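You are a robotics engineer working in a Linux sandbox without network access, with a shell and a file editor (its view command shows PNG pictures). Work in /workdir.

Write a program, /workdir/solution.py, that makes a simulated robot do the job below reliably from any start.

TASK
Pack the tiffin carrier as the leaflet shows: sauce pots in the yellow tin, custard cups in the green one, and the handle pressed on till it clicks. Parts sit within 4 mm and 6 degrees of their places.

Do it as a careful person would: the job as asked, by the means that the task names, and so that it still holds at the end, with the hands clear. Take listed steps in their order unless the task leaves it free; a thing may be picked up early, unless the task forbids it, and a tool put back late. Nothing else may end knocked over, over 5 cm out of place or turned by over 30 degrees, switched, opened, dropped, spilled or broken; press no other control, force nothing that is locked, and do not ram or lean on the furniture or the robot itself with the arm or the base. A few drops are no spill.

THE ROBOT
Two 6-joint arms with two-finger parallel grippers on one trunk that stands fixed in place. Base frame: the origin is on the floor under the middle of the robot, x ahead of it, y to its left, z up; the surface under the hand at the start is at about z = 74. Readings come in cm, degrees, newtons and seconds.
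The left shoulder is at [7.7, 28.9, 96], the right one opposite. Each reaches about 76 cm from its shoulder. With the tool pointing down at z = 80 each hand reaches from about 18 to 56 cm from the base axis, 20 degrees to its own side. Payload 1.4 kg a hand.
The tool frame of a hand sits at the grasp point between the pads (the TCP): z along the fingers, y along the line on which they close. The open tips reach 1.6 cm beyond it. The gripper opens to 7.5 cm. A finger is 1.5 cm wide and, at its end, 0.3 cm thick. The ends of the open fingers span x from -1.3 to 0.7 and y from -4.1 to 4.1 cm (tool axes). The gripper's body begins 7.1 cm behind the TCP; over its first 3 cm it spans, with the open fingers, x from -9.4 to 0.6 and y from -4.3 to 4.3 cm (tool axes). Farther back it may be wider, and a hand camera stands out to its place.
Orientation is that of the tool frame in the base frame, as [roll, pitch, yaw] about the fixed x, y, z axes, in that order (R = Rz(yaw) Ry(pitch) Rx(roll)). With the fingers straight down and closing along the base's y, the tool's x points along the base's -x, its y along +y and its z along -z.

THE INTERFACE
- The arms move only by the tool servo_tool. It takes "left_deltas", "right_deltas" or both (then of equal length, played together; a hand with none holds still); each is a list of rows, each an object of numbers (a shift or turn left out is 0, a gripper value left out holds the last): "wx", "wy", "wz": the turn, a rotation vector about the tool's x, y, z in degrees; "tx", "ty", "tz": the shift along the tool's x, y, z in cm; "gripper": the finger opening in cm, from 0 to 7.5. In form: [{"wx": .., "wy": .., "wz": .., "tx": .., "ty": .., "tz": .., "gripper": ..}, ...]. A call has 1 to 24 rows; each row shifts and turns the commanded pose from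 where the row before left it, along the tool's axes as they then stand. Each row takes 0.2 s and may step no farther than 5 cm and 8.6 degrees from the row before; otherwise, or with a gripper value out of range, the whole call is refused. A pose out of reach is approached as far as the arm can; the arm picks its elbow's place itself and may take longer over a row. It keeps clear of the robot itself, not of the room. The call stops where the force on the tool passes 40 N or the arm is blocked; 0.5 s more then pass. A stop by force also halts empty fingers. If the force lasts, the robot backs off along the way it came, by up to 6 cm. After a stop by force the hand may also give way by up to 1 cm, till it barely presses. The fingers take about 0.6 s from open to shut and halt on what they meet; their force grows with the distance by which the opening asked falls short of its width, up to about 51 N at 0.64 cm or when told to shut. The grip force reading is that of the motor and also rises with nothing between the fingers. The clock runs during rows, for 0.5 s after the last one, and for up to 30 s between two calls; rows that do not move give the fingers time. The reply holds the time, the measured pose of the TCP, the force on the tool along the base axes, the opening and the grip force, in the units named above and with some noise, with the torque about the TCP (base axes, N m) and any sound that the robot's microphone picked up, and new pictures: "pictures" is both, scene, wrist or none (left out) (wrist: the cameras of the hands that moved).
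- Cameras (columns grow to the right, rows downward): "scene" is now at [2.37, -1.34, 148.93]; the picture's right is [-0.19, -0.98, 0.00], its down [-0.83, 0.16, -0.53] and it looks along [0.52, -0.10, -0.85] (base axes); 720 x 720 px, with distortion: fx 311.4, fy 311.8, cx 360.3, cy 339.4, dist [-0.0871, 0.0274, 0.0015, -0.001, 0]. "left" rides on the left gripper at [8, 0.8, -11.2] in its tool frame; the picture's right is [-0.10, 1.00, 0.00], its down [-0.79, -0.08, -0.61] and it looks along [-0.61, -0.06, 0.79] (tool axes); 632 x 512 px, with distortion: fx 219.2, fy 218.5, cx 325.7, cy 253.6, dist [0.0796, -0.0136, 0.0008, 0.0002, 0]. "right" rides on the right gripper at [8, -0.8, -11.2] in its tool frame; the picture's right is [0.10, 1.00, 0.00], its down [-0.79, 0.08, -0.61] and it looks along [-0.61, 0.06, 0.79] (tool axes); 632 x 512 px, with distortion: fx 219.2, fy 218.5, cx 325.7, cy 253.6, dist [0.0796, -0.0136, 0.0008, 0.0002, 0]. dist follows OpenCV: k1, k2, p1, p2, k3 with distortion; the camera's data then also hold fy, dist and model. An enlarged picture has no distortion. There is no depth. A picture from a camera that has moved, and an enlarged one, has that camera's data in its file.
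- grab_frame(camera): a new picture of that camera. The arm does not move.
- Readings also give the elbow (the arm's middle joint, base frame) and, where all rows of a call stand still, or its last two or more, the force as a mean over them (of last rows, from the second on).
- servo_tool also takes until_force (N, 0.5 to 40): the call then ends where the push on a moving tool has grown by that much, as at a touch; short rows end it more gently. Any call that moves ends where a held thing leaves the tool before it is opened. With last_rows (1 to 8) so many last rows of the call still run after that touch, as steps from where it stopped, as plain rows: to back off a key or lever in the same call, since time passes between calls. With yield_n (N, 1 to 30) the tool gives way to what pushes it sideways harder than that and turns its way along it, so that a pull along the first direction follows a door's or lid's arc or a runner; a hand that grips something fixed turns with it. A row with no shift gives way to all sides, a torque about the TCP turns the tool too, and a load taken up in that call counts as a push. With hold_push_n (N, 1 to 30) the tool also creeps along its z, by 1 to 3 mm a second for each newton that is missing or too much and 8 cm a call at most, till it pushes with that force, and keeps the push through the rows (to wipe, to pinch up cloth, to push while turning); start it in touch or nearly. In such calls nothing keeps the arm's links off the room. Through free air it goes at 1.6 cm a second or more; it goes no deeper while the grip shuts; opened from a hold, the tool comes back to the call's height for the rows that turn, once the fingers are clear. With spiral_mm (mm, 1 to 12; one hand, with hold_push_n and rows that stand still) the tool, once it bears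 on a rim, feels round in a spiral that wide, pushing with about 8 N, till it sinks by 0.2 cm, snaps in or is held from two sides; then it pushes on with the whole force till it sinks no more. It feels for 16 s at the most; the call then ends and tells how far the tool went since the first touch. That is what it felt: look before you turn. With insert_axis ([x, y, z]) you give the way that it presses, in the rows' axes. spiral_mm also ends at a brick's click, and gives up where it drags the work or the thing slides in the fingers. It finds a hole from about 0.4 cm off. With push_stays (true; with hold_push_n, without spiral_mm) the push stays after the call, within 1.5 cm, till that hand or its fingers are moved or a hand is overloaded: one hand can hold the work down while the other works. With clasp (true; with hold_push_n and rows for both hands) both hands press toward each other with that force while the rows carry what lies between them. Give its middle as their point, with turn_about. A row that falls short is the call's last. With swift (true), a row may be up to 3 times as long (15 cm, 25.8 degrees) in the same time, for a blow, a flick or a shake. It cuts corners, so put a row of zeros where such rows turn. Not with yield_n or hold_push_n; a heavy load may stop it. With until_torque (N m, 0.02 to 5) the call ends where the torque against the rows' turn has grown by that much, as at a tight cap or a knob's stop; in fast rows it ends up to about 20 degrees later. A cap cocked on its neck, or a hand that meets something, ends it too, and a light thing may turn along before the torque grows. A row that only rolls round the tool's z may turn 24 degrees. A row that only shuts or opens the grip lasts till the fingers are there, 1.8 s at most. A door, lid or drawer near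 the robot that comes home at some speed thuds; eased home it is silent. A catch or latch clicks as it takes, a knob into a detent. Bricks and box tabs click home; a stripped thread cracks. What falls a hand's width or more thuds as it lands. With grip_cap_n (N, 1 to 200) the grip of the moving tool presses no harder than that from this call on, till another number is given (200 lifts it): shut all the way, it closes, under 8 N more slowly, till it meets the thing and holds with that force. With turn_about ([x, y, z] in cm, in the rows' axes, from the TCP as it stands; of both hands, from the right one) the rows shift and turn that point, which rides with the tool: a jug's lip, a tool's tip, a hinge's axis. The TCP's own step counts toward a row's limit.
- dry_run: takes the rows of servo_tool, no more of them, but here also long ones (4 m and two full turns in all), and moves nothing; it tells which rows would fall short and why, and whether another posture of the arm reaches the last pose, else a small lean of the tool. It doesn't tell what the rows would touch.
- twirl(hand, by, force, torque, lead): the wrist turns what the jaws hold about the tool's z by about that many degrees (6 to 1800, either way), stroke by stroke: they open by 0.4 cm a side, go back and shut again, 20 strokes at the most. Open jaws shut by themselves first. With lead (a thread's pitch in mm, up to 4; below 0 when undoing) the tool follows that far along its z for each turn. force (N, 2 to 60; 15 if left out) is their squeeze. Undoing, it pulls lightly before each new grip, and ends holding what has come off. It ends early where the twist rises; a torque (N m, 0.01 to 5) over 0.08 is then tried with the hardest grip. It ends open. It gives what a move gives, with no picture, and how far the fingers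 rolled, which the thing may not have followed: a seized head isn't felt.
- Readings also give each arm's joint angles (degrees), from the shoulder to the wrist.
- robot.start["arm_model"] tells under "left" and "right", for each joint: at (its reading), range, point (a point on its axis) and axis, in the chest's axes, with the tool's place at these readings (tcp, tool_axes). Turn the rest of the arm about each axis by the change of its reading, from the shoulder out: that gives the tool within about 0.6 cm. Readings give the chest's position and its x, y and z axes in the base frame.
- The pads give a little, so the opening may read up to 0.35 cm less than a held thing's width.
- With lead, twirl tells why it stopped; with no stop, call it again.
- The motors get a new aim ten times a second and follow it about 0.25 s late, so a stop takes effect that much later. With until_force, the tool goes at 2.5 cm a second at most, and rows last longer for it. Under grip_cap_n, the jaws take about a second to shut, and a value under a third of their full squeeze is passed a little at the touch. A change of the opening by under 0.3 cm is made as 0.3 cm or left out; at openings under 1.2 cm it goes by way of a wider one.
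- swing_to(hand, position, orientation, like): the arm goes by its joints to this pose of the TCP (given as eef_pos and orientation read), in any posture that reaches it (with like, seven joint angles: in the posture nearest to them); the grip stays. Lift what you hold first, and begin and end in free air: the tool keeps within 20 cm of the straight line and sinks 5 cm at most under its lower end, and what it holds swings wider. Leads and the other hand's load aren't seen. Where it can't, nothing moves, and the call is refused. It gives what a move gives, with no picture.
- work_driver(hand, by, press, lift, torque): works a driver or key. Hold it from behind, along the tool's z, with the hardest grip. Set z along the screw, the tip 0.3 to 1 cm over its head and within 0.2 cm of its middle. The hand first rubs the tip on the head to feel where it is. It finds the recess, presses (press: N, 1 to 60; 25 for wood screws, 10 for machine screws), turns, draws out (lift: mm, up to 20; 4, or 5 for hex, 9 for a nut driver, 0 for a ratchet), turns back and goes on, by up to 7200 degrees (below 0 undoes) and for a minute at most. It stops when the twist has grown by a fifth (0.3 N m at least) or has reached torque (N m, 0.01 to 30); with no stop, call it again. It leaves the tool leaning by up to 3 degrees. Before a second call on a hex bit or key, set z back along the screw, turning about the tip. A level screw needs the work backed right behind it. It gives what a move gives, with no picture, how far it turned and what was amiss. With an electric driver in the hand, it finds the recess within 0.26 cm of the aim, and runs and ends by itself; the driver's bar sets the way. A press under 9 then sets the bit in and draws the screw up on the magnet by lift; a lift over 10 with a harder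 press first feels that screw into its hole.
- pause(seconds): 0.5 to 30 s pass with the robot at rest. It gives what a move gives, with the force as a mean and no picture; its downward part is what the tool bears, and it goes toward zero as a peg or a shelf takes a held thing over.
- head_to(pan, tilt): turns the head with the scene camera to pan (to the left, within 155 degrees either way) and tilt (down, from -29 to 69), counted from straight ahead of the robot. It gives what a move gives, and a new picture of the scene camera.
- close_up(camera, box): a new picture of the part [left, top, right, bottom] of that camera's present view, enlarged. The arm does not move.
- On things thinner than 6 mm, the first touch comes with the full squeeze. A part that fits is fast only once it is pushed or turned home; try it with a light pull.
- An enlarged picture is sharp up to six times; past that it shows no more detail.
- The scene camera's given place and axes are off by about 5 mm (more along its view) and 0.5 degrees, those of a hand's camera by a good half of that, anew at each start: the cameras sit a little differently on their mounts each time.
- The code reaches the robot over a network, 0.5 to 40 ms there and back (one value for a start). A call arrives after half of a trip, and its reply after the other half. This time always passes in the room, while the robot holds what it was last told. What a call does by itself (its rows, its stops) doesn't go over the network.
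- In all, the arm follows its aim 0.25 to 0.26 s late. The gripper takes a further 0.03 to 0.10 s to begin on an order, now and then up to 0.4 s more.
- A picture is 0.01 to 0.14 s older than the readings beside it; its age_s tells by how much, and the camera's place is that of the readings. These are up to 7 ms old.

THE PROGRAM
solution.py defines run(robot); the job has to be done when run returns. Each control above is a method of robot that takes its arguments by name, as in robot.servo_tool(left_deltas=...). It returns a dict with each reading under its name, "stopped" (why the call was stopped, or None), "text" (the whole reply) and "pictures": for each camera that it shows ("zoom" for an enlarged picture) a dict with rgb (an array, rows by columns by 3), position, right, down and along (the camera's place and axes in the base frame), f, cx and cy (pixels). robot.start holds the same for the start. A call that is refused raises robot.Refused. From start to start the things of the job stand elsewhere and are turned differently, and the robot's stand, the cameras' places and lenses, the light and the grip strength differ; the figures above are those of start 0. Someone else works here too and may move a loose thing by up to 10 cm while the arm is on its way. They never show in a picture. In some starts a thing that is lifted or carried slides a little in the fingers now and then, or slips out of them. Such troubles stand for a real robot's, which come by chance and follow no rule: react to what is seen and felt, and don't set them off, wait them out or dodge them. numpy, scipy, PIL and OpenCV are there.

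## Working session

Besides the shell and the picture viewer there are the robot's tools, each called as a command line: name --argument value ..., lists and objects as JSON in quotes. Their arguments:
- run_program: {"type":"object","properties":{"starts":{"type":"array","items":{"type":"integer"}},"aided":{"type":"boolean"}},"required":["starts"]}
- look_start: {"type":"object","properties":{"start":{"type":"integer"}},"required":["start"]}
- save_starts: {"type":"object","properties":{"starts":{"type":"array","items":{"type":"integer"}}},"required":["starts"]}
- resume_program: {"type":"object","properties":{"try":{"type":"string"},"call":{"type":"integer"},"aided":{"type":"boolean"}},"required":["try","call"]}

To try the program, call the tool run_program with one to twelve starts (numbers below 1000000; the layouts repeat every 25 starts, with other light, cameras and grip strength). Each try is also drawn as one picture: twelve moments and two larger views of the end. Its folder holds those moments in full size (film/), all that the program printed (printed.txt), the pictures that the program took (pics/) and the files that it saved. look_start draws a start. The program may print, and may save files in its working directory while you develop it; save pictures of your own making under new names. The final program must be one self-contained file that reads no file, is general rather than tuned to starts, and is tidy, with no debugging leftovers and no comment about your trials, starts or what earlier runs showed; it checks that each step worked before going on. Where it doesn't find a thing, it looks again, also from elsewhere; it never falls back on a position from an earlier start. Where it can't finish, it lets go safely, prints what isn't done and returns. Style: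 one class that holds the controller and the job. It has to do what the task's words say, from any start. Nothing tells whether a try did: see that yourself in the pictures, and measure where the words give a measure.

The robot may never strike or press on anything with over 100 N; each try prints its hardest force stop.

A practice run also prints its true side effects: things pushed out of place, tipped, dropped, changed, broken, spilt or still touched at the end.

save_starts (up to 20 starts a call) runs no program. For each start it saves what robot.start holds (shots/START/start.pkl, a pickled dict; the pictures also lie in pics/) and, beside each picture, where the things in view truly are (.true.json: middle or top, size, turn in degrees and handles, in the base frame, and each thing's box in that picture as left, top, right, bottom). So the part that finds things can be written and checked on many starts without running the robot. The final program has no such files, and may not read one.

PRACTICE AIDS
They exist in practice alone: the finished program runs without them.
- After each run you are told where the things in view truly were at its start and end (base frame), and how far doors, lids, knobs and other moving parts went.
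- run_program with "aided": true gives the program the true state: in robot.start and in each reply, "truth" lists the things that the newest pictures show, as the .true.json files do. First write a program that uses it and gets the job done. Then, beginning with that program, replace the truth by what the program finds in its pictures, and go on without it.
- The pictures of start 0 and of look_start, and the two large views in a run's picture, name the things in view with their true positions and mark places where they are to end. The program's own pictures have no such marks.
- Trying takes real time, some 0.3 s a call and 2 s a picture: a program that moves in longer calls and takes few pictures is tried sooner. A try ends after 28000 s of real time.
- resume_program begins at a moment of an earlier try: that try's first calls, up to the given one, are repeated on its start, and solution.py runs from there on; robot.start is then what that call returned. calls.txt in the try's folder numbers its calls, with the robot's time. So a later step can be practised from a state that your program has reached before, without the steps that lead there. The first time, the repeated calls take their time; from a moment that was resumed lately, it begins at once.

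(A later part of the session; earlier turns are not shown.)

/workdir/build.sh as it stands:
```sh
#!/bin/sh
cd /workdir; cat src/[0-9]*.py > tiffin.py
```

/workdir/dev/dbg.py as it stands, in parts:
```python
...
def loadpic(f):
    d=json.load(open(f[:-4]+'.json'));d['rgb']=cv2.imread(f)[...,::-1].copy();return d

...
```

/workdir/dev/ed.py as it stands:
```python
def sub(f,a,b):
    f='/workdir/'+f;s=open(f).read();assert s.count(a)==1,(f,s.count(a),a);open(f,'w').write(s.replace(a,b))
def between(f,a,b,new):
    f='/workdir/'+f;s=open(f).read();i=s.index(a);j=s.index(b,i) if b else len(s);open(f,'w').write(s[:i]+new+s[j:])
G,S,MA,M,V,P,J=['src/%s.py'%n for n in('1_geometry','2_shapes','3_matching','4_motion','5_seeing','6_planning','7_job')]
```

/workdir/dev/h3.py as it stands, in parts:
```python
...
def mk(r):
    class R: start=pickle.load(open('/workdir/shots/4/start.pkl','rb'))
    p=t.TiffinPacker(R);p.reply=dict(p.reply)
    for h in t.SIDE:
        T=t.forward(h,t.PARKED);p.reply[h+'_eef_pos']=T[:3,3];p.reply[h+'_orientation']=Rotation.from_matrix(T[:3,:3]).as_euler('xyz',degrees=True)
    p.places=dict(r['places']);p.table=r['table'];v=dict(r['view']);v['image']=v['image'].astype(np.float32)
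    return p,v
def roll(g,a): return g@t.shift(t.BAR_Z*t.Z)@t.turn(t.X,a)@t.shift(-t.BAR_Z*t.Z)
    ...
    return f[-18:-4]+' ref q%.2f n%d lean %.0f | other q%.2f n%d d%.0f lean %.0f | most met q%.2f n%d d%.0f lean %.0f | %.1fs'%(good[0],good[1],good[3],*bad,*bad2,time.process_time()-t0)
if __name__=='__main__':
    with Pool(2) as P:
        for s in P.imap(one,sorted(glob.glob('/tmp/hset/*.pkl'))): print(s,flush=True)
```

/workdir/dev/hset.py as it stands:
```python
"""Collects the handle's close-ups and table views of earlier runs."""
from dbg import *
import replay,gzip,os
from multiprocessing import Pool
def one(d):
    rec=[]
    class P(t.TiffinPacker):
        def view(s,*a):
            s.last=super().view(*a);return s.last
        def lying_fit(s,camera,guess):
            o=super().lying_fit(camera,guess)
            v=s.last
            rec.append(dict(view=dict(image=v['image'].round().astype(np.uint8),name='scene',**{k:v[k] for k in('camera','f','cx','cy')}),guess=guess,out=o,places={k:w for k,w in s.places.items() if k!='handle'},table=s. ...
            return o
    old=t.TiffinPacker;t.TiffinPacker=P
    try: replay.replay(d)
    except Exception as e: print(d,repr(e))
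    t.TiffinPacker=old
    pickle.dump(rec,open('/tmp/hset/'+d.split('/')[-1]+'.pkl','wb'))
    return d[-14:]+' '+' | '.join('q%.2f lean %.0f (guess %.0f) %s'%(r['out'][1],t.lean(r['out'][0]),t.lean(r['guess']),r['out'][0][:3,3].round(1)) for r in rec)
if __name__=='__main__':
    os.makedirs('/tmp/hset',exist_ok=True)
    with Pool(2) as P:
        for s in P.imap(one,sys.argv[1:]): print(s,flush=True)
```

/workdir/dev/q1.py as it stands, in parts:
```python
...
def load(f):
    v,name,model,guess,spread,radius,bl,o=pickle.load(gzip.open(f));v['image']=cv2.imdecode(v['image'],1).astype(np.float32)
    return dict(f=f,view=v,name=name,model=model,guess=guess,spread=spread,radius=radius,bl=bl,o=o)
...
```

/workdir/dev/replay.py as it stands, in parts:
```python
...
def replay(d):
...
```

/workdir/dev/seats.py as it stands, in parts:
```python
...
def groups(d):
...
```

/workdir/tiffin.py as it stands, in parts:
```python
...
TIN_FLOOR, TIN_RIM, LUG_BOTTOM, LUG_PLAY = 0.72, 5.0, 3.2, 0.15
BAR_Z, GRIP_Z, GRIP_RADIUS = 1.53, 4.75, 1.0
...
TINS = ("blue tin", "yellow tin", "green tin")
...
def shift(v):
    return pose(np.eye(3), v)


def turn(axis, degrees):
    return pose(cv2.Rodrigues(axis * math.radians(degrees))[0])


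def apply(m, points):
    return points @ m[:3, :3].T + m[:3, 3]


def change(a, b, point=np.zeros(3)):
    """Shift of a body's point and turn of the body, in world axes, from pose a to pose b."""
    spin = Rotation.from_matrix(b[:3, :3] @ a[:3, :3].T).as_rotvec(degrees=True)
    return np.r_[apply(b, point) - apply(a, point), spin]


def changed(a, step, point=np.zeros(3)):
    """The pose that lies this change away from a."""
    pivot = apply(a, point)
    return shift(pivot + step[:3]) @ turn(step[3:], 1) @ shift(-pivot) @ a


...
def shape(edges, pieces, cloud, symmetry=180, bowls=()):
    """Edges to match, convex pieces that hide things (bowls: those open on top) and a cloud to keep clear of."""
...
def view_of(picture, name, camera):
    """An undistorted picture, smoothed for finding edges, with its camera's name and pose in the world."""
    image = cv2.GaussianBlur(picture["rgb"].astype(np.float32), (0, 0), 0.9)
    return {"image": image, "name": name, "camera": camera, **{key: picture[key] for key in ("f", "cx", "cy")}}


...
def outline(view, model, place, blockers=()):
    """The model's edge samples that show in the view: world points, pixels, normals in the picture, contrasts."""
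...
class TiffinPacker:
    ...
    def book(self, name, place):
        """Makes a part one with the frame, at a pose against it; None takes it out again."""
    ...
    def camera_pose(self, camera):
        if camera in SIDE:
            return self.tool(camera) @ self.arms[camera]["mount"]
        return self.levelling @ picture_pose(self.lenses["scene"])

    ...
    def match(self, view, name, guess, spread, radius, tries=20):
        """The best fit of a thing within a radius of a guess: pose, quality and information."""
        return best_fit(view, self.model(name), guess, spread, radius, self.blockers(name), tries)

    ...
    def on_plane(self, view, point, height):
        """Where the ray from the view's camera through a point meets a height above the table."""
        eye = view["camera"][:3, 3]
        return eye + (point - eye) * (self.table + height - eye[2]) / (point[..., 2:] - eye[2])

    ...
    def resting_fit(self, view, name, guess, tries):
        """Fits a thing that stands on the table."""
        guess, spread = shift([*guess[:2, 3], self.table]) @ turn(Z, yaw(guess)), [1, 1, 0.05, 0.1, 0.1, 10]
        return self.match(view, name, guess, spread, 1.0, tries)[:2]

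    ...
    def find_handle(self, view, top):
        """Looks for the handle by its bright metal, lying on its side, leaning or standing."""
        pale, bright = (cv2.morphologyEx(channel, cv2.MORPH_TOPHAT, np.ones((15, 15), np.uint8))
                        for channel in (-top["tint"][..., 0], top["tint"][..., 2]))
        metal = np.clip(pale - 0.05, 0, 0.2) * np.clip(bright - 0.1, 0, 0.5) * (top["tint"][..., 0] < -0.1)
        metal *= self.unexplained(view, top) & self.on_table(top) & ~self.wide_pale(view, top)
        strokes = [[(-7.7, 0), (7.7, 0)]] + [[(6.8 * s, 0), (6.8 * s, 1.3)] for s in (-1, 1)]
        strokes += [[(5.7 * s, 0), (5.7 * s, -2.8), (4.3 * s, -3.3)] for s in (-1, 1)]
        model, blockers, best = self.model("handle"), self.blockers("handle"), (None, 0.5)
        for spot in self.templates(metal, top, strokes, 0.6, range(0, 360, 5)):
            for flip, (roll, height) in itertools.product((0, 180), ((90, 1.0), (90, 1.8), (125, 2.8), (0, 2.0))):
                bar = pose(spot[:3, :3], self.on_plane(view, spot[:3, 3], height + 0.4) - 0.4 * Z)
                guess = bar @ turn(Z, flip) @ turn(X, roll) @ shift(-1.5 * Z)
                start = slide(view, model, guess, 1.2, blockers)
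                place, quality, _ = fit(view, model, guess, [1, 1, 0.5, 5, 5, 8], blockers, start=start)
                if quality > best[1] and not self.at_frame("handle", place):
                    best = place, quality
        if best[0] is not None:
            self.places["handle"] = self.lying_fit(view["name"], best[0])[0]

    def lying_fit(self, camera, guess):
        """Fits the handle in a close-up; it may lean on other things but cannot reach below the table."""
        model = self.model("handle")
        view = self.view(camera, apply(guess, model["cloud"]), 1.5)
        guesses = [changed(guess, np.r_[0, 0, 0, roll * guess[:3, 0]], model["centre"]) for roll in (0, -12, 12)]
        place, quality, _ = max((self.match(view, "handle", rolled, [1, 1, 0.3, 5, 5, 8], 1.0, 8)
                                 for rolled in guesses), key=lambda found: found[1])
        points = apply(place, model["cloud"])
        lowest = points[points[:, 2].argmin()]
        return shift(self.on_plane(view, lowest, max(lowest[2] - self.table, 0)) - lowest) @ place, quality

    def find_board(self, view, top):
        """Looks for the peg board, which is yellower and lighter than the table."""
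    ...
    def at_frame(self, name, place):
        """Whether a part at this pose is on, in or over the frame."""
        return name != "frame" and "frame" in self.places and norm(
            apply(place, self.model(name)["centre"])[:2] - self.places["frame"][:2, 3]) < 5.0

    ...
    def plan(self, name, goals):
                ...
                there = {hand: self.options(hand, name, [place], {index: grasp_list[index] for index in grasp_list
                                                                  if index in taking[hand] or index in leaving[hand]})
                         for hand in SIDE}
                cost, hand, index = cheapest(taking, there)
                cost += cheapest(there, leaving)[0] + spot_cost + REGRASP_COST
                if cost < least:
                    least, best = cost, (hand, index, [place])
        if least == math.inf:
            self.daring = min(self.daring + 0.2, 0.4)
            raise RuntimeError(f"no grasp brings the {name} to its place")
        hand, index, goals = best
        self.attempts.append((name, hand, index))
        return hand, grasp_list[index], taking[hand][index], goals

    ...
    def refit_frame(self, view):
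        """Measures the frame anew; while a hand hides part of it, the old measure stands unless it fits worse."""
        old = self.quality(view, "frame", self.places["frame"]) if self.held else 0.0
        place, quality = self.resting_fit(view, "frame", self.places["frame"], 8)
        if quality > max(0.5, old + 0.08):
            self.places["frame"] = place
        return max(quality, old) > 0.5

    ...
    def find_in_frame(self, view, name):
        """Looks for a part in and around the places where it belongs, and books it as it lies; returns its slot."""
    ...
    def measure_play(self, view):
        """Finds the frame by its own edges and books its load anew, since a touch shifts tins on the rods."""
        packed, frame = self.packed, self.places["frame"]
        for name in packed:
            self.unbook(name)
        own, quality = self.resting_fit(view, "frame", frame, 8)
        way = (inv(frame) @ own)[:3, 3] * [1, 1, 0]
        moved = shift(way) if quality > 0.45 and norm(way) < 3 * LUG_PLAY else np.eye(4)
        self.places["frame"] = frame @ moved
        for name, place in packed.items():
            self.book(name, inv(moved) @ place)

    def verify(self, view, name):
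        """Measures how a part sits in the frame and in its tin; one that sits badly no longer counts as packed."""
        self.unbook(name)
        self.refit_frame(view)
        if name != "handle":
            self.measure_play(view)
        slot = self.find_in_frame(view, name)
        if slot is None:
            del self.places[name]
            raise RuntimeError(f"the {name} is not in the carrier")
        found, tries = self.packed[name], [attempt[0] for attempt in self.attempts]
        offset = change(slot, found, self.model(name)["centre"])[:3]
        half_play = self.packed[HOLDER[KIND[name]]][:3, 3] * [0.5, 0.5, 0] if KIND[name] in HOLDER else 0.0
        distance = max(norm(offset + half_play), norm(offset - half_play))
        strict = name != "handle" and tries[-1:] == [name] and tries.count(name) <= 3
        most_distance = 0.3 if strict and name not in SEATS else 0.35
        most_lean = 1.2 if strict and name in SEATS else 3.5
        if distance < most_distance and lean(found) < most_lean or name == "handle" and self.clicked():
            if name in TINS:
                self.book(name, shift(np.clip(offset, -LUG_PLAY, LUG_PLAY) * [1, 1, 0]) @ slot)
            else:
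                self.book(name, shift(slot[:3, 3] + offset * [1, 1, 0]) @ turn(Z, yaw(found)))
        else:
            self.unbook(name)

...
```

```bash
cd /workdir; cp -r src src_bak051; python3 - <<'E'
import sys; sys.path.insert(0,'dev')
from ed import *
sub(V,'''            self.places["handle"] = self.lying_fit(view["name"], best[0])[0]

    def lying_fit(self, camera, guess):
        """Fits the handle in a close-up; it may lean on other things but cannot reach below the table."""
        model = self.model("handle")
        view = self.view(camera, apply(guess, model["cloud"]), 1.5)
        guesses = [changed(guess, np.r_[0, 0, 0, roll * guess[:3, 0]], model["centre"]) for roll in (0, -12, 12)]
        place, quality, _ = max((self.match(view, "handle", rolled, [1, 1, 0.3, 5, 5, 8], 1.0, 8)
                                 for rolled in guesses), key=lambda found: found[1])
''','''            self.places["handle"] = self.lying_fit(view["name"], best[0], range(0, 360, 12))[0]

    def lying_fit(self, camera, guess, rolls=(0, -12, 12)):
        """Fits the handle in a close-up, rolled about its bar; it may lean on things but cannot sink into the table.

        A pose that hides many of the handle's edges is met more easily, so it counts for less.
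        """
        model, blockers = self.model("handle"), self.blockers("handle")
        view = self.view(camera, apply(guess, model["cloud"]), 1.5)
        guesses = [changed(guess, np.r_[0, 0, 0, roll * guess[:3, 0]], Z * BAR_Z) for roll in rolls]
        place, quality, _ = max((self.match(view, "handle", rolled, [1, 1, 0.3, 5, 5, 8], 1.0, 8)
                                 for rolled in guesses),
                                key=lambda found: found[1] ** 2 * len(outline(view, model, found[0], blockers)[0]))
''')
sub(P,'''            self.daring = min(self.daring + 0.2, 0.4)
            raise''','''            self.daring = min(self.daring + 0.2, 0.4)
            if name != "frame" and not self.at_frame(name, self.places[name]):
                del self.places[name]  # its pose may have been misread, so it is looked for afresh
            raise''')
E
./build.sh; cd dev; cat > h4.py <<'E'
"""lying_fit from wrongly rolled guesses."""
from h3 import *
def one(f):
    rs=pickle.load(open(f,'rb'));out=[]
    for r in rs[-1:]:
        p,v=mk(r);p.view=lambda *a:v;m=p.model('handle');ref=rs[0]['out'][0] if '051_start218' in f else r['out'][0];t0=time.process_time()
        for a,dz in ((0,0),(41,1.2),(-53,0),(175,0)):
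            g=roll(r['guess'],a);bar=t.apply(g,t.Z*t.BAR_Z);g=t.shift(p.on_plane(v,bar,bar[2]-p.table+dz)-bar)@g
            pl,q=p.lying_fit('scene',g,range(0,360,12))
            out.append('q%.2f d%.0f dz%.1f'%(q,np.degrees(np.arccos(np.clip(pl[:3,2]@ref[:3,2],-1,1))),t.change(ref,pl,m['centre'])[2]))
        out.append('%.1fs'%((time.process_time()-t0)/4))
    return f[-18:-4]+' '+' | '.join(out)
if __name__=='__main__':
    with Pool(2) as P:
        for s in P.imap(one,sorted(glob.glob('/tmp/hset/*.pkl'))): print(s,flush=True)
E
time python3 h4.py
```

```text
et/046_start19 q0.65 d1 dz-0.2 | q0.61 d0 dz0.9 | q0.65 d0 dz-0.1 | q0.65 d0 dz-0.1 | 2.9s
et/046_start20 q0.77 d0 dz0.2 | q0.79 d0 dz0.9 | q0.78 d0 dz0.3 | q0.78 d0 dz0.3 | 2.5s
et/046_start21 q0.73 d0 dz0.2 | q0.72 d0 dz1.0 | q0.75 d0 dz-0.1 | q0.75 d0 dz-0.1 | 3.1s
et/046_start22 q0.81 d0 dz-0.0 | q0.78 d1 dz0.5 | q0.81 d1 dz-0.1 | q0.81 d1 dz-0.1 | 2.1s
et/046_start23 q0.78 d0 dz0.0 | q0.79 d0 dz0.6 | q0.80 d0 dz-0.0 | q0.80 d0 dz-0.0 | 2.4s
et/046_start24 q0.76 d0 dz0.0 | q0.78 d0 dz0.7 | q0.77 d0 dz0.0 | q0.77 d0 dz0.0 | 2.1s
t/047_start200 q0.76 d0 dz0.2 | q0.75 d0 dz0.7 | q0.74 d0 dz0.1 | q0.74 d0 dz0.1 | 2.9s
t/047_start202 q0.71 d0 dz-0.0 | q0.69 d0 dz1.1 | q0.71 d0 dz0.1 | q0.71 d0 dz0.1 | 2.1s
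t/047_start203 q0.75 d0 dz0.2 | q0.76 d0 dz1.1 | q0.75 d0 dz0.1 | q0.75 d0 dz0.1 | 2.8s
t/047_start206 q0.69 d0 dz-0.0 | q0.71 d1 dz0.9 | q0.71 d1 dz0.3 | q0.71 d1 dz0.3 | 3.5s
t/047_start207 q0.79 d0 dz0.0 | q0.76 d0 dz0.7 | q0.77 d0 dz-0.0 | q0.77 d0 dz-0.0 | 1.9s
t/047_start209 q0.79 d0 dz-0.0 | q0.78 d0 dz0.8 | q0.79 d0 dz0.1 | q0.79 d0 dz0.1 | 2.2s
t/047_start211 q0.81 d0 dz-0.0 | q0.80 d0 dz0.9 | q0.82 d0 dz0.3 | q0.82 d0 dz0.3 | 2.7s
t/047_start212 q0.74 d0 dz-0.0 | q0.70 d0 dz0.8 | q0.75 d0 dz0.1 | q0.75 d0 dz0.1 | 2.6s
t/047_start215 q0.77 d0 dz0.0 | q0.73 d0 dz0.9 | q0.79 d0 dz0.1 | q0.79 d0 dz0.1 | 2.2s
t/047_start218 q0.81 d0 dz0.0 | q0.83 d0 dz0.3 | q0.83 d0 dz-0.0 | q0.83 d0 dz-0.0 | 1.8s
t/047_start221 q0.71 d0 dz0.0 | q0.68 d0 dz1.0 | q0.70 d0 dz0.1 | q0.70 d0 dz0.1 | 2.5s
t/047_start224 q0.77 d0 dz-0.0 | q0.74 d1 dz0.7 | q0.76 d0 dz0.0 | q0.76 d0 dz0.0 | 1.7s
/048_start5001 q0.78 d0 dz-0.0 | q0.78 d0 dz0.9 | q0.77 d0 dz-0.0 | q0.77 d0 dz-0.0 | 1.8s
/048_start5004 q0.76 d0 dz-0.0 | q0.77 d0 dz0.9 | q0.76 d0 dz-0.0 | q0.76 d0 dz-0.0 | 2.1s
/048_start5005 q0.79 d0 dz0.0 | q0.78 d0 dz0.6 | q0.80 d0 dz-0.1 | q0.80 d0 dz-0.1 | 2.2s
/048_start5008 q0.75 d0 dz-0.0 | q0.66 d2 dz1.0 | q0.76 d0 dz-0.0 | q0.76 d0 dz-0.0 | 2.2s
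/048_start5010 q0.73 d0 dz-0.0 | q0.74 d1 dz0.3 | q0.74 d0 dz0.0 | q0.74 d0 dz0.0 | 2.1s
/048_start5013 q0.77 d0 dz-0.0 | q0.70 d0 dz0.8 | q0.77 d0 dz0.1 | q0.77 d0 dz0.1 | 1.9s
/048_start5014 q0.75 d0 dz0.1 | q0.75 d1 dz0.9 | q0.75 d0 dz-0.0 | q0.75 d0 dz-0.0 | 3.0s
/048_start5016 q0.79 d0 dz-0.2 | q0.77 d0 dz0.8 | q0.77 d0 dz-0.1 | q0.77 d0 dz-0.1 | 1.7s
/048_start5017 q0.80 d1 dz-0.0 | q0.80 d0 dz0.6 | q0.78 d0 dz-0.0 | q0.78 d0 dz-0.0 | 1.7s
/048_start5018 q0.84 d0 dz-0.0 | q0.81 d0 dz0.3 | q0.72 d3 dz-0.2 | q0.72 d3 dz-0.2 | 1.8s
/048_start5019 q0.63 d1 dz0.0 | q0.65 d1 dz0.9 | q0.64 d1 dz0.3 | q0.64 d1 dz0.3 | 2.6s
/048_start5023 q0.73 d1 dz-0.0 | q0.76 d0 dz0.4 | q0.73 d0 dz-0.0 | q0.73 d0 dz-0.0 | 2.1s
t/049_start215 
t/050_start215 
t/051_start100 q0.79 d0 dz0.2 | q0.78 d1 dz1.0 | q0.78 d0 dz0.3 | q0.78 d0 dz0.3 | 2.2s
t/051_start111 q0.78 d0 dz0.2 | q0.77 d0 dz1.0 | q0.79 d0 dz0.3 | q0.79 d0 dz0.3 | 2.2s
t/051_start209 q0.77 d0 dz0.0 | q0.78 d0 dz0.8 | q0.78 d0 dz0.3 | q0.78 d0 dz0.3 | 2.0s
t/051_start215 q0.78 d1 dz0.2 | q0.75 d1 dz0.9 | q0.77 d0 dz0.1 | q0.77 d0 dz0.1 | 2.1s
t/051_start218 q0.85 d0 dz0.1 | q0.65 d1 dz1.5 | q0.81 d1 dz0.2 | q0.81 d1 dz0.2 | 1.9s
/051_start5013 q0.77 d0 dz-0.0 | q0.74 d0 dz0.8 | q0.77 d0 dz0.1 | q0.77 d0 dz0.1 | 1.9s
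et/051_start57 q0.74 d0 dz-0.2 | q0.73 d0 dz0.8 | q0.74 d0 dz-0.1 | q0.74 d0 dz-0.1 | 2.2s
et/051_start76 q0.72 d0 dz0.2 | q0.71 d0 dz0.8 | q0.71 d0 dz0.3 | q0.71 d0 dz0.3 | 2.6s
real	2m55.683s
user	5m44.721s
sys	0m0.363s
```

```bash
cd /workdir; python3 - <<'E'
import sys; sys.path.insert(0,'dev')
from ed import *
sub(V,'''        model, blockers, best = self.model("handle"), self.blockers("handle"), (None, 0.5)
''','''        model, blockers, found = self.model("handle"), self.blockers("handle"), []
''')
sub(V,'''                if quality > best[1] and not self.at_frame("handle", place):
                    best = place, quality
        if best[0] is not None:
            self.places["handle"] = self.lying_fit(view["name"], best[0], range(0, 360, 12))[0]

    def lying_fit(self, camera, guess, rolls=(0, -12, 12)):
        """Fits the handle in a close-up, rolled about its bar; it may lean on things but cannot sink into the table.

        A pose that hides many of the handle's edges is met more easily, so it counts for less.
        """
        model, blockers = self.model("handle"), self.blockers("handle")
        view = self.view(camera, apply(guess, model["cloud"]), 1.5)
        guesses = [changed(guess, np.r_[0, 0, 0, roll * guess[:3, 0]], Z * BAR_Z) for roll in rolls]
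        place, quality, _ = max((self.match(view, "handle", rolled, [1, 1, 0.3, 5, 5, 8], 1.0, 8)
                                 for rolled in guesses),
                                key=lambda found: found[1] ** 2 * len(outline(view, model, found[0], blockers)[0]))
''','''                if quality > 0.5 and not self.at_frame("handle", place):
                    found.append((place, quality))
        if found:
            guess, _ = self.likeliest_handle(view, found)
            self.places["handle"], _ = self.lying_fit(view["name"], guess, range(0, 360, 12))

    def likeliest_handle(self, view, fits):
        """The best of the handle's poses and their qualities; one that hides many of its edges counts for less."""
        model, blockers = self.model("handle"), self.blockers("handle")
        return max(fits, key=lambda found: found[1] ** 2 * len(outline(view, model, found[0], blockers)[0]))

    def lying_fit(self, camera, guess, rolls=(0, -12, 12)):
        """Fits the handle in a close-up, rolled about its bar; it may lean on things but cannot sink into the table."""
        model = self.model("handle")
        view = self.view(camera, apply(guess, model["cloud"]), 1.5)
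        guesses = [changed(guess, np.r_[0, 0, 0, roll * guess[:3, 0]], Z * BAR_Z) for roll in rolls]
        fits = [self.match(view, "handle", rolled, [1, 1, 0.3, 5, 5, 8], 1.0, 8)[:2] for rolled in guesses]
        place, quality = self.likeliest_handle(view, fits)
''')
E
./build.sh; awk 'length>120' tiffin.py; grep -n "def book" -B22 -A28 src/4_motion.py; cat dev/bare.py
```

```text
150-        point = apply(self.held["hold"], Z * self.mouth()) if self.held else np.zeros(3)
151-        weights = np.array([1, 1, 0.7, 0.05, 0.05, 0.1])
152-        tolerance *= 1 + max(STRETCHED - self.read_joints(hand)[2], 0) / 12
153-        for _ in range(6):
154-            rest = weights * change(self.tool(hand), end, point)
155-            if norm(rest) < tolerance:
156-                break
157-            if norm(rest) > 1:
158-                self.go_straight(hand, end, 1.5)
159-            else:
160-                self.nudge(hand, rest, weights[:, None] * self.jacobian(hand, point))
161-
162-    def set_opening(self, hand, opening):
163-        self.arms[hand]["opening"] = opening
164-        if abs(self.reply[hand + "_opening"] - opening) > 0.15:
165-            self.servo(hand, [{"gripper": opening}] * 2, grip_cap_n=200)
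166-
167-    # ------------------------------------------------------------ finding a clear way
168-
169-    def model(self, name):
170-        return self.shapes[KIND[name]]
171-
172:    def book(self, name, place):
173-        """Makes a part one with the frame, at a pose against it; None takes it out again."""
174-        self.packed = {key: value for key, value in {**self.packed, name: place}.items() if value is not None}
175-        self.places.pop(name, None)
176-        top = max([0] + [SEATS[key] for key in self.packed if key in SEATS])
177-        parts = [(self.model(key), value) if value[2, 3] > top - 0.5 or key == "lid"
178-                 else (self.shapes["covered tin"], value)
179-                 for key, value in self.packed.items() if key in SEATS or value[2, 3] > top]
180-        self.shapes["frame"] = assembly([(frame_shape(), np.eye(4))] + parts)
181-
182-    def unbook(self, name):
183-        """Makes a packed part a thing of its own again."""
184-        place = self.places["frame"] @ self.packed[name]
185-        self.book(name, None)
186-        self.places[name] = place
187-
188-    def standing(self, *but):
189-        """Name and pose of every known thing that is not in a hand; what is packed counts as part of the frame."""
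190-        return [(name, place) for name, place in self.places.items() if name not in but]
191-
192-    def cloud(self, *but):
193-        return np.vstack([self.backdrop] + [apply(place, self.model(name)["cloud"])
194-                                            for name, place in self.standing(*but)])
195-
196-    def body(self, hand, opening):
197-        key = hand, round(opening, 1)
198-        if key not in self.bodies:
199-            self.bodies[key] = body_of(hand_pieces(*key))
200-        return self.bodies[key]
"""How far the frame's own edges put it from the fit of the whole stack, at each inspection."""
from seats import *
def bare(p,view):
    packed,places=dict(p.packed),dict(p.places);F=p.places['frame']
    for n in packed: p.unbook(n)
    pl,q=p.resting_fit(view,'frame',F,8)
    p.packed,p.places=packed,places;p.book('none',None)
    return (pl-F)[:2,3],q
def one(d):
    p=replay(d);p.places={'frame':p.places['frame']};out=[]
    gs=groups(d)[2:]
    for g in gs:
        view=t.view_of(loadpic(g[-1][1].replace('.json','.png')),'scene',p.camera_pose('scene'))
        if not p.packed:
            old=p.places['frame'];pl,q=p.resting_fit(view,'frame',old,8)
            if q<0.7:
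                c=view['camera'];mid=p.on_plane(view,t.apply(c,np.array([(view['image'].shape[1]/2-view['cx'])/view['f'],(view['image'].shape[0]/2-view['cy'])/view['f'],1])),8.)
                pl,q=max([(pl,q)]+[p.resting_fit(view,'frame',t.shift(mid+[dx,0,0])@t.turn(t.Z,a),2) for a in range(100,160,5) for dx in(-1,0,1,2)],key=lambda x:x[1])
            p.places['frame']=pl
        p.refit_frame(view)
        for name in [n for n in t.STEPS if n not in p.packed][:1]:
            keep=dict(p.packed),dict(p.places)
            slot=p.find_in_frame(view,name)
            if slot is None or np.linalg.norm((p.packed[name]-slot)[:3,3])>0.8: p.packed,p.places=keep;p.book('none',None);continue
            try: p.verify(view,name)
            except RuntimeError: pass
            if name not in p.packed: p.packed,p.places=keep;p.book('none',None);continue
            p.refit_frame(view)
            dl,q=bare(p,view);out.append((len(p.packed),*dl,q))
    h=p.places['frame'][:2,:2]@p.packed['handle'][:2,3] if 'handle' in p.packed else None
    return d[-9:],np.array(out),h
if __name__=='__main__':
    R=[]
    with Pool(2) as P:
        for n,o,h in P.imap(one,sys.argv[1:]):
            print(n,' '.join('%+.0f%+.0f'%(100*r[1],100*r[2]) for r in o),'minq %.2f'%o[:,3].min(),'h',h,flush=True);R.append(o)
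    R=np.vstack(R)
    for k in range(1,10): r=R[R[:,0]==k];print(k,len(r),np.median(r[:,1:],axis=0),r[:,1:3].std(0))
```

```bash
cd /workdir/dev; time python3 hset.py ../runs/04[6-8]_start* ../runs/051_start* | cut -c4-120
```

```text
046_start19 
046_start20 
046_start21 
046_start22 
046_start23 
046_start24 
47_start200 
47_start202 
47_start203 
47_start206 
47_start207 
47_start209 
47_start211 
47_start212 
47_start215 
47_start218 
47_start221 
47_start224 
8_start5001 
8_start5004 
8_start5005 
8_start5008 
8_start5010 
8_start5013 
8_start5014 
8_start5016 
8_start5017 
8_start5018 
8_start5019 
8_start5023 
51_start100 
51_start111 
51_start209 
51_start215 
51_start218 
1_start5013 
051_start57 
051_start76 
runs/046_start19 TypeError('one.<locals>.P.lying_fit() takes 3 positional arguments but 4 were given')
runs/046_start22 TypeError('one.<locals>.P.lying_fit() takes 3 positional arguments but 4 were given')
runs/046_start24 TypeError('one.<locals>.P.lying_fit() takes 3 positional arguments but 4 were given')
runs/047_start202 TypeError('one.<locals>.P.lying_fit() takes 3 positional arguments but 4 were given')
runs/047_start206 TypeError('one.<locals>.P.lying_fit() takes 3 positional arguments but 4 were given')
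runs/047_start209 TypeError('one.<locals>.P.lying_fit() takes 3 positional arguments but 4 were given')
runs/047_start215 TypeError('one.<locals>.P.lying_fit() takes 3 positional arguments but 4 were given')
runs/047_start218 TypeError('one.<locals>.P.lying_fit() takes 3 positional arguments but 4 were given')
runs/047_start224 TypeError('one.<locals>.P.lying_fit() takes 3 positional arguments but 4 were given')
runs/048_start5004 TypeError('one.<locals>.P.lying_fit() takes 3 positional arguments but 4 were given')
runs/048_start5008 TypeError('one.<locals>.P.lying_fit() takes 3 positional arguments but 4 were given')
runs/048_start5013 TypeError('one.<locals>.P.lying_fit() takes 3 positional arguments but 4 were given')
runs/048_start5016 TypeError('one.<locals>.P.lying_fit() takes 3 positional arguments but 4 were given')
runs/048_start5018 TypeError('one.<locals>.P.lying_fit() takes 3 positional arguments but 4 were given')
runs/048_start5023 TypeError('one.<locals>.P.lying_fit() takes 3 positional arguments but 4 were given')
runs/051_start209 TypeError('one.<locals>.P.lying_fit() takes 3 positional arguments but 4 were given')
runs/051_start218 TypeError('one.<locals>.P.lying_fit() takes 3 positional arguments but 4 were given')
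runs/051_start57 TypeError('one.<locals>.P.lying_fit() takes 3 positional arguments but 4 were given')
runs/046_start20 TypeError('one.<locals>.P.lying_fit() takes 3 positional arguments but 4 were given')
runs/046_start21 TypeError('one.<locals>.P.lying_fit() takes 3 positional arguments but 4 were given')
runs/046_start23 TypeError('one.<locals>.P.lying_fit() takes 3 positional arguments but 4 were given')
runs/047_start200 TypeError('one.<locals>.P.lying_fit() takes 3 positional arguments but 4 were given')
runs/047_start203 TypeError('one.<locals>.P.lying_fit() takes 3 positional arguments but 4 were given')
runs/047_start207 TypeError('one.<locals>.P.lying_fit() takes 3 positional arguments but 4 were given')
runs/047_start211 TypeError('one.<locals>.P.lying_fit() takes 3 positional arguments but 4 were given')
runs/047_start212 TypeError('one.<locals>.P.lying_fit() takes 3 positional arguments but 4 were given')
runs/047_start221 TypeError('one.<locals>.P.lying_fit() takes 3 positional arguments but 4 were given')
runs/048_start5001 TypeError('one.<locals>.P.lying_fit() takes 3 positional arguments but 4 were given')
runs/048_start5005 TypeError('one.<locals>.P.lying_fit() takes 3 positional arguments but 4 were given')
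runs/048_start5010 TypeError('one.<locals>.P.lying_fit() takes 3 positional arguments but 4 were given')
runs/048_start5014 TypeError('one.<locals>.P.lying_fit() takes 3 positional arguments but 4 were given')
runs/048_start5017 TypeError('one.<locals>.P.lying_fit() takes 3 positional arguments but 4 were given')
runs/048_start5019 TypeError('one.<locals>.P.lying_fit() takes 3 positional arguments but 4 were given')
runs/051_start100 TypeError('one.<locals>.P.lying_fit() takes 3 positional arguments but 4 were given')
runs/051_start111 TypeError('one.<locals>.P.lying_fit() takes 3 positional arguments but 4 were given')
runs/051_start215 TypeError('one.<locals>.P.lying_fit() takes 3 positional arguments but 4 were given')
runs/051_start5013 TypeError('one.<locals>.P.lying_fit() takes 3 positional arguments but 4 were given')
runs/051_start76 TypeError('one.<locals>.P.lying_fit() takes 3 positional arguments but 4 were given')
real	1m10.258s
user	2m12.671s
sys	0m1.534s
```

```bash
cd /workdir; sed -i 's/def lying_fit(s,camera,guess):/def lying_fit(s,camera,guess,*a):/; s/o=super().lying_fit(camera,guess)/o=super().lying_fit(camera,guess,*a)/' dev/hset.py; python3 - <<'E'
import sys; sys.path.insert(0,'dev')
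from ed import *
sub(J,'''        own, quality = self.resting_fit(view, "frame", frame, 8)
        way = (inv(frame) @ own)[:3, 3] * [1, 1, 0]
        moved = shift(way) if quality > 0.45 and norm(way) < 3 * LUG_PLAY else np.eye(4)
        self.places["frame"] = frame @ moved
        for name, place in packed.items():
            self.book(name, inv(moved) @ place)
''','''        own, quality, _ = self.match(view, "frame", frame, [0.2, 0.2, 0.02, 0.05, 0.05, 0.5], 0.45, 8)
        way = (inv(frame) @ own)[:3, 3] * [1, 1, 0]
        tins = [(place[:3, 3] - way)[:2] for name, place in packed.items() if name in TINS]
        moved = shift(way) if quality > 0.45 and norm(tins, axis=-1).max() < 2 * LUG_PLAY else np.eye(4)
        self.places["frame"] = frame @ moved
        for name, place in packed.items():
            self.book(name, inv(moved) @ place)
''')
E
./build.sh; cd dev; time python3 hset.py ../runs/04[6-8]_start* ../runs/051_start* | cut -c4-120 | sed 's/  */ /g; s/\[ /[/g'
```

```text
046_start19 q0.63 lean 88 (guess 87) [35. -32.9 75.2] | q0.65 lean 89 (guess 88) [35.8 -33.6 75.1]
046_start20 q0.79 lean 89 (guess 90) [56.1 -43.1 76.3] | q0.77 lean 88 (guess 89) [56.6 -42.7 75.9]
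046_start21 q0.74 lean 90 (guess 92) [41.1 -9.7 75.1] | q0.73 lean 89 (guess 90) [41.3 -10.7 74.7]
046_start22 q0.78 lean 103 (guess 100) [54.1 -39. 76.2] | q0.81 lean 103 (guess 99) [53.4 -39. 76.4]
046_start23 q0.80 lean 104 (guess 97) [59.9 -46.6 76.4] | q0.78 lean 104 (guess 100) [60.4 -46.6 77.1]
046_start24 q0.77 lean 99 (guess 97) [62.5 -43.2 76.2] | q0.77 lean 98 (guess 97) [62. -43.7 75.9]
47_start200 q0.74 lean 88 (guess 86) [36.5 -41.5 75.3] | q0.76 lean 88 (guess 87) [36.5 -42.5 75.2]
47_start202 q0.71 lean 91 (guess 90) [53.3 -51.4 75.4] | q0.71 lean 91 (guess 91) [52.9 -51.7 76. ]
47_start203 q0.75 lean 88 (guess 87) [44.6 -62. 74.8] | q0.75 lean 88 (guess 87) [44.5 -62.1 74.7]
47_start206 q0.72 lean 89 (guess 89) [43.7 -63.4 75.8] | q0.69 lean 89 (guess 89) [43.6 -63.7 75.3]
47_start207 q0.76 lean 99 (guess 95) [64.9 -45.6 76.3] | q0.78 lean 99 (guess 95) [65.6 -45.6 76.1]
47_start209 q0.78 lean 91 (guess 90) [65.3 -39.9 75.2] | q0.80 lean 92 (guess 91) [66.1 -40.4 75.6]
47_start211 q0.80 lean 88 (guess 87) [56.3 -0.4 75.6] | q0.81 lean 88 (guess 88) [56. -0.1 75.2]
47_start212 q0.76 lean 87 (guess 86) [63.9 -44.3 75.6] | q0.76 lean 86 (guess 86) [64.5 -44.3 74.8]
47_start215 q0.79 lean 89 (guess 88) [59.9 -45.1 74.9] | q0.77 lean 89 (guess 88) [60.4 -44.7 74.5]
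47_start218 q0.84 lean 102 (guess 101) [54.8 -44.2 76.2] | q0.84 lean 102 (guess 101) [54.8 -44.2 76. ]
47_start221 q0.68 lean 88 (guess 94) [40.1 -9.9 75.1] | q0.70 lean 88 (guess 91) [40.9 -10.6 74.6]
47_start224 q0.76 lean 98 (guess 96) [62.8 -43.8 75.8] | q0.77 lean 98 (guess 96) [62.2 -43.3 76.2]
8_start5001 q0.79 lean 85 (guess 85) [51.9 -46.7 75.4] | q0.78 lean 84 (guess 84) [51.2 -46.3 75.9]
8_start5004 q0.74 lean 81 (guess 88) [63.1 -36. 75.3] | q0.76 lean 81 (guess 89) [62.7 -36. 75.4]
8_start5005 q0.79 lean 88 (guess 88) [53.5 -51.3 75.6] | q0.79 lean 88 (guess 88) [53.3 -51.6 75.7]
8_start5008 q0.74 lean 89 (guess 90) [61.8 -35.8 76. ] | q0.75 lean 88 (guess 89) [61.2 -35.5 75.6]
8_start5010 q0.74 lean 84 (guess 84) [54.7 -21. 75.5] | q0.73 lean 85 (guess 83) [55. -21.1 74.9]
8_start5013 q0.74 lean 88 (guess 87) [40.7 -38.8 74.8] | q0.77 lean 88 (guess 87) [41.1 -39.1 74.5]
8_start5014 q0.61 lean 88 (guess 88) [36.2 -55.2 75.4] | q0.76 lean 87 (guess 86) [36.7 -57.3 74.1]
8_start5016 q0.77 lean 88 (guess 88) [56. -45.6 75.2] | q0.79 lean 89 (guess 88) [56.2 -45.9 75.3]
8_start5017 q0.77 lean 108 (guess 120) [64.3 -52.6 77.3] | q0.80 lean 109 (guess 106) [65.8 -53.3 76.3]
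8_start5018 q0.85 lean 101 (guess 99) [55.7 -44.9 76.4] | q0.84 lean 102 (guess 101) [55.1 -44. 76.3]
8_start5019 q0.63 lean 89 (guess 89) [36.9 -33.5 75.1] | q0.64 lean 90 (guess 90) [36.7 -33.5 75.1]
8_start5023 q0.75 lean 105 (guess 101) [61.1 -46.4 76.4] | q0.72 lean 104 (guess 100) [60.7 -46. 76.2]
51_start100 q0.77 lean 88 (guess 89) [35.9 -43.7 75.5] | q0.78 lean 88 (guess 88) [35.4 -43.5 75.5]
51_start111 q0.79 lean 87 (guess 88) [56.1 -0.3 75.2] | q0.79 lean 87 (guess 88) [56.2 -0.5 75. ]
51_start209 q0.77 lean 91 (guess 90) [65.1 -39.7 75.5] | q0.77 lean 92 (guess 91) [66.1 -40.4 75.6]
51_start215 q0.78 lean 89 (guess 89) [59.9 -45.1 75. ] | q0.78 lean 88 (guess 88) [59.9 -44.4 75.2]
51_start218 q0.84 lean 102 (guess 101) [54.8 -44.2 76.2] | q0.77 lean 102 (guess 93) [54.8 -44.2 75.9]
1_start5013 q0.74 lean 88 (guess 87) [40.7 -38.8 74.8] | q0.76 lean 88 (guess 87) [41.1 -39.1 74.5]
051_start57 q0.75 lean 99 (guess 96) [65.9 -46.6 76. ] | q0.75 lean 99 (guess 96) [65.3 -46.3 76.3]
051_start76 q0.67 lean 85 (guess 85) [51.5 -47.8 75.4] | q0.72 lean 84 (guess 84) [51.2 -47.6 75.7]
real	4m46.519s
user	9m9.483s
sys	0m3.497s
```

```bash
cd /workdir/dev; cat > play.py <<'E'
"""Follows the inspections of a recorded run and prints what measure_play and verify make of them."""
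from seats import *
def one(d):
    p=replay(d);p.places={'frame':p.places['frame']};log=[];ways=[]
    mp=p.measure_play
    def spy(view):
        b=p.places['frame'];mp(view);ways.append((p.places['frame']-b)[:2,3])
    p.measure_play=spy
    for g in groups(d)[2:]:
        view=t.view_of(loadpic(g[-1][1].replace('.json','.png')),'scene',p.camera_pose('scene'))
        if not p.packed:
            old=p.places['frame'];pl,q=p.resting_fit(view,'frame',old,8)
            if q<0.7:
                c=view['camera'];mid=p.on_plane(view,t.apply(c,np.array([(view['image'].shape[1]/2-view['cx'])/view['f'],(view['image'].shape[0]/2-view['cy'])/view['f'],1])),8.)
                pl,q=max([(pl,q)]+[p.resting_fit(view,'frame',t.shift(mid+[dx,0,0])@t.turn(t.Z,a),2) for a in range(100,160,5) for dx in(-1,0,1,2)],key=lambda x:x[1])
            p.places['frame']=pl
        p.refit_frame(view)
        for name in [n for n in t.STEPS if n not in p.packed][:1]:
            keep=dict(p.packed),dict(p.places)
            slot=p.find_in_frame(view,name)
            if slot is None or np.linalg.norm((p.packed[name]-slot)[:3,3])>0.8: p.packed,p.places=keep;p.book('none',None);continue
            p.attempts=[(name,)];n=len(ways)
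            try: p.verify(view,name)
            except RuntimeError: pass
            ok=name in p.packed
            if not ok and name in p.places: p.book(name,t.inv(p.places['frame'])@p.places[name])
            if name not in p.packed: p.packed,p.places=keep;p.book('none',None);continue
            o=p.packed[name][:2,3]-([np.sign(slot[0,3])*t.SLOT_X,0] if t.KIND[name] in t.HOLDER else 0)
            log.append('%s%s%.0f/%.0f'%(name.split()[-1][0] if 'tin' not in name else name[0].upper(),'' if ok else '!',100*np.linalg.norm(o),100*np.linalg.norm(ways[-1]) if len(ways)>n else 0))
            p.refit_frame(view)
    return d[-9:]+' '+' '.join(log)+' | tins '+' '.join('%.0f'%(100*np.linalg.norm(p.packed[n][:2,3])) for n in t.TINS if n in p.packed)
if __name__=='__main__':
    with Pool(2) as P:
        for s in P.imap(one,sys.argv[1:]): print(s,flush=True)
E
time python3 play.py ../runs/04[7-8]_start* ../runs/051_start{5013,215,218,209}
```

```text
_start200 B6/0 Y7/1 p8/2 p7/3 G4/1 c4/1 c3/0 l7/0 h6/0 | tins 3 6 3
_start202 B12/0 Y16/1 p4/12 p9/1 G8/3 c3/1 c14/1 l10/0 h4/0 | tins 6 13 7
_start203 B14/0 Y9/3 p4/3 p16/7 G4/2 c13/1 c7/0 l10/1 h8/0 | tins 16 10 6
_start206 B10/0 Y8/2 p10/1 p14/4 G8/2 c11/5 c14/1 l11/1 h12/0 | tins 8 11 4
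_start207 B12/0 Y13/1 p15/6 p4/1 G5/1 c17/6 c5/4 l3/1 h7/0 | tins 14 14 4
_start209 B13/0 Y10/1 p18/17 p12/4 G12/4 c23/1 c17/0 l13/1 h7/0 | tins 19 8 12
_start211 B13/0 Y15/0 p6/0 p14/0 G10/1 c13/3 c13/0 l20/0 h6/0 | tins 14 16 10
_start212 B12/1 Y16/1 p22/12 p23/1 G11/1 c9/1 c11/0 l21/1 h3/0 | tins 9 15 11
_start215 B11/0 Y18/22 p18/15 p!62/30 G9/1 c16/0 c16/1 l5/2 h5/0 | tins 11 18 9
_start218 B12/0 Y6/1 p21/1 p6/10 G15/2 c28/1 c6/1 l28/1 h7/0 | tins 19 13 15
_start221 B15/0 Y14/1 p!38/0 p21/2 G15/1 c2/0 c15/0 l18/1 h2/0 | tins 12 13 15
_start224 B2/0 Y14/2 p11/0 p9/2 G4/1 c7/0 c4/0 l14/1 h6/0 | tins 3 13 5
start5001 B12/0 Y0/0 p7/1 p10/0 G8/1 c11/0 c10/0 l4/1 h5/0 | tins 13 1 8
start5004 B13/0 Y11/1 p10/1 p6/0 G7/1 c2/2 c12/1 l17/3 h3/0 | tins 16 15 9
start5005 B16/0 Y!26/0 p13/1 p8/1 G15/4 c27/1 c17/0 l31/0 h4/0 | tins 13 29 16
start5008 B16/0 Y4/1 p1/2 p23/10 G12/1 c4/1 c3/0 l24/1 h1/0 | tins 20 11 13
start5010 B14/0 Y12/1 p9/7 p12/0 G11/1 c28/0 c15/1 l22/1 h8/0 | tins 14 13 12
start5013 B15/0 Y16/0 p12/13 p11/0 G2/1 c16/0 c5/0 l36/18 h22/0 | tins 20 21 21
start5014 B8/0 Y7/1 p11/12 p8/2 G1/2 c14/1 c11/2 l11/0 h5/0 | tins 6 4 3
start5016 B6/1 Y4/5 p9/8 p18/3 G9/3 c4/1 c12/0 l24/3 h5/0 | tins 5 9 12
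start5017 B14/0 Y5/1 p3/0 p8/1 G16/1 c2/0 c10/0 l12/1 h9/0 | tins 15 5 16
start5018 B13/0 Y6/1 p7/10 p13/7 G14/4 c5/1 c12/0 l28/0 h2/0 | tins 16 7 15
start5019 B15/0 Y10/0 p13/2 p5/6 G11/1 c10/0 c10/0 l23/1 h3/0 | tins 17 13 11
start5023 B14/0 Y8/2 p7/0 p13/2 G5/1 c8/1 c7/6 l9/1 h5/0 | tins 9 2 1
start5013 B12/0 Y15/0 p23/11 p29/10 G16/5 c!52/0 c26/0 l26/2 h5/0 | tins 14 17 17
_start215 B13/1 Y21/17 p!37/9 p10/0 G8/2 c14/1 c11/1 l19/1 h3/0 | tins 16 11 10
Still running in the background as job /tmp/bash_jobs.1000/903acf37d526 (pid 15869).
```

```bash
cd /workdir; sleep 20; tail -3 /tmp/bash_jobs.1000/903acf37d526/stdout; python3 - <<'E'
import sys; sys.path.insert(0,'dev')
from ed import *
sub(J,'''        if name != "handle":
            self.measure_play(view)
''','''        if self.packed and "green tin" not in self.packed:  # later, too little of the rods shows
            self.measure_play(view)
''')
E
./build.sh; awk 'length>120' tiffin.py; cat solution.py
```

```text
start5023 B14/0 Y8/2 p7/0 p13/2 G5/1 c8/1 c7/6 l9/1 h5/0 | tins 9 2 1
start5013 B12/0 Y15/0 p23/11 p29/10 G16/5 c!52/0 c26/0 l26/2 h5/0 | tins 14 17 17
_start215 B13/1 Y21/17 p!37/9 p10/0 G8/2 c14/1 c11/1 l19/1 h3/0 | tins 16 11 10
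import sys; sys.path.insert(0,'/workdir/dev')
from spy import *
```

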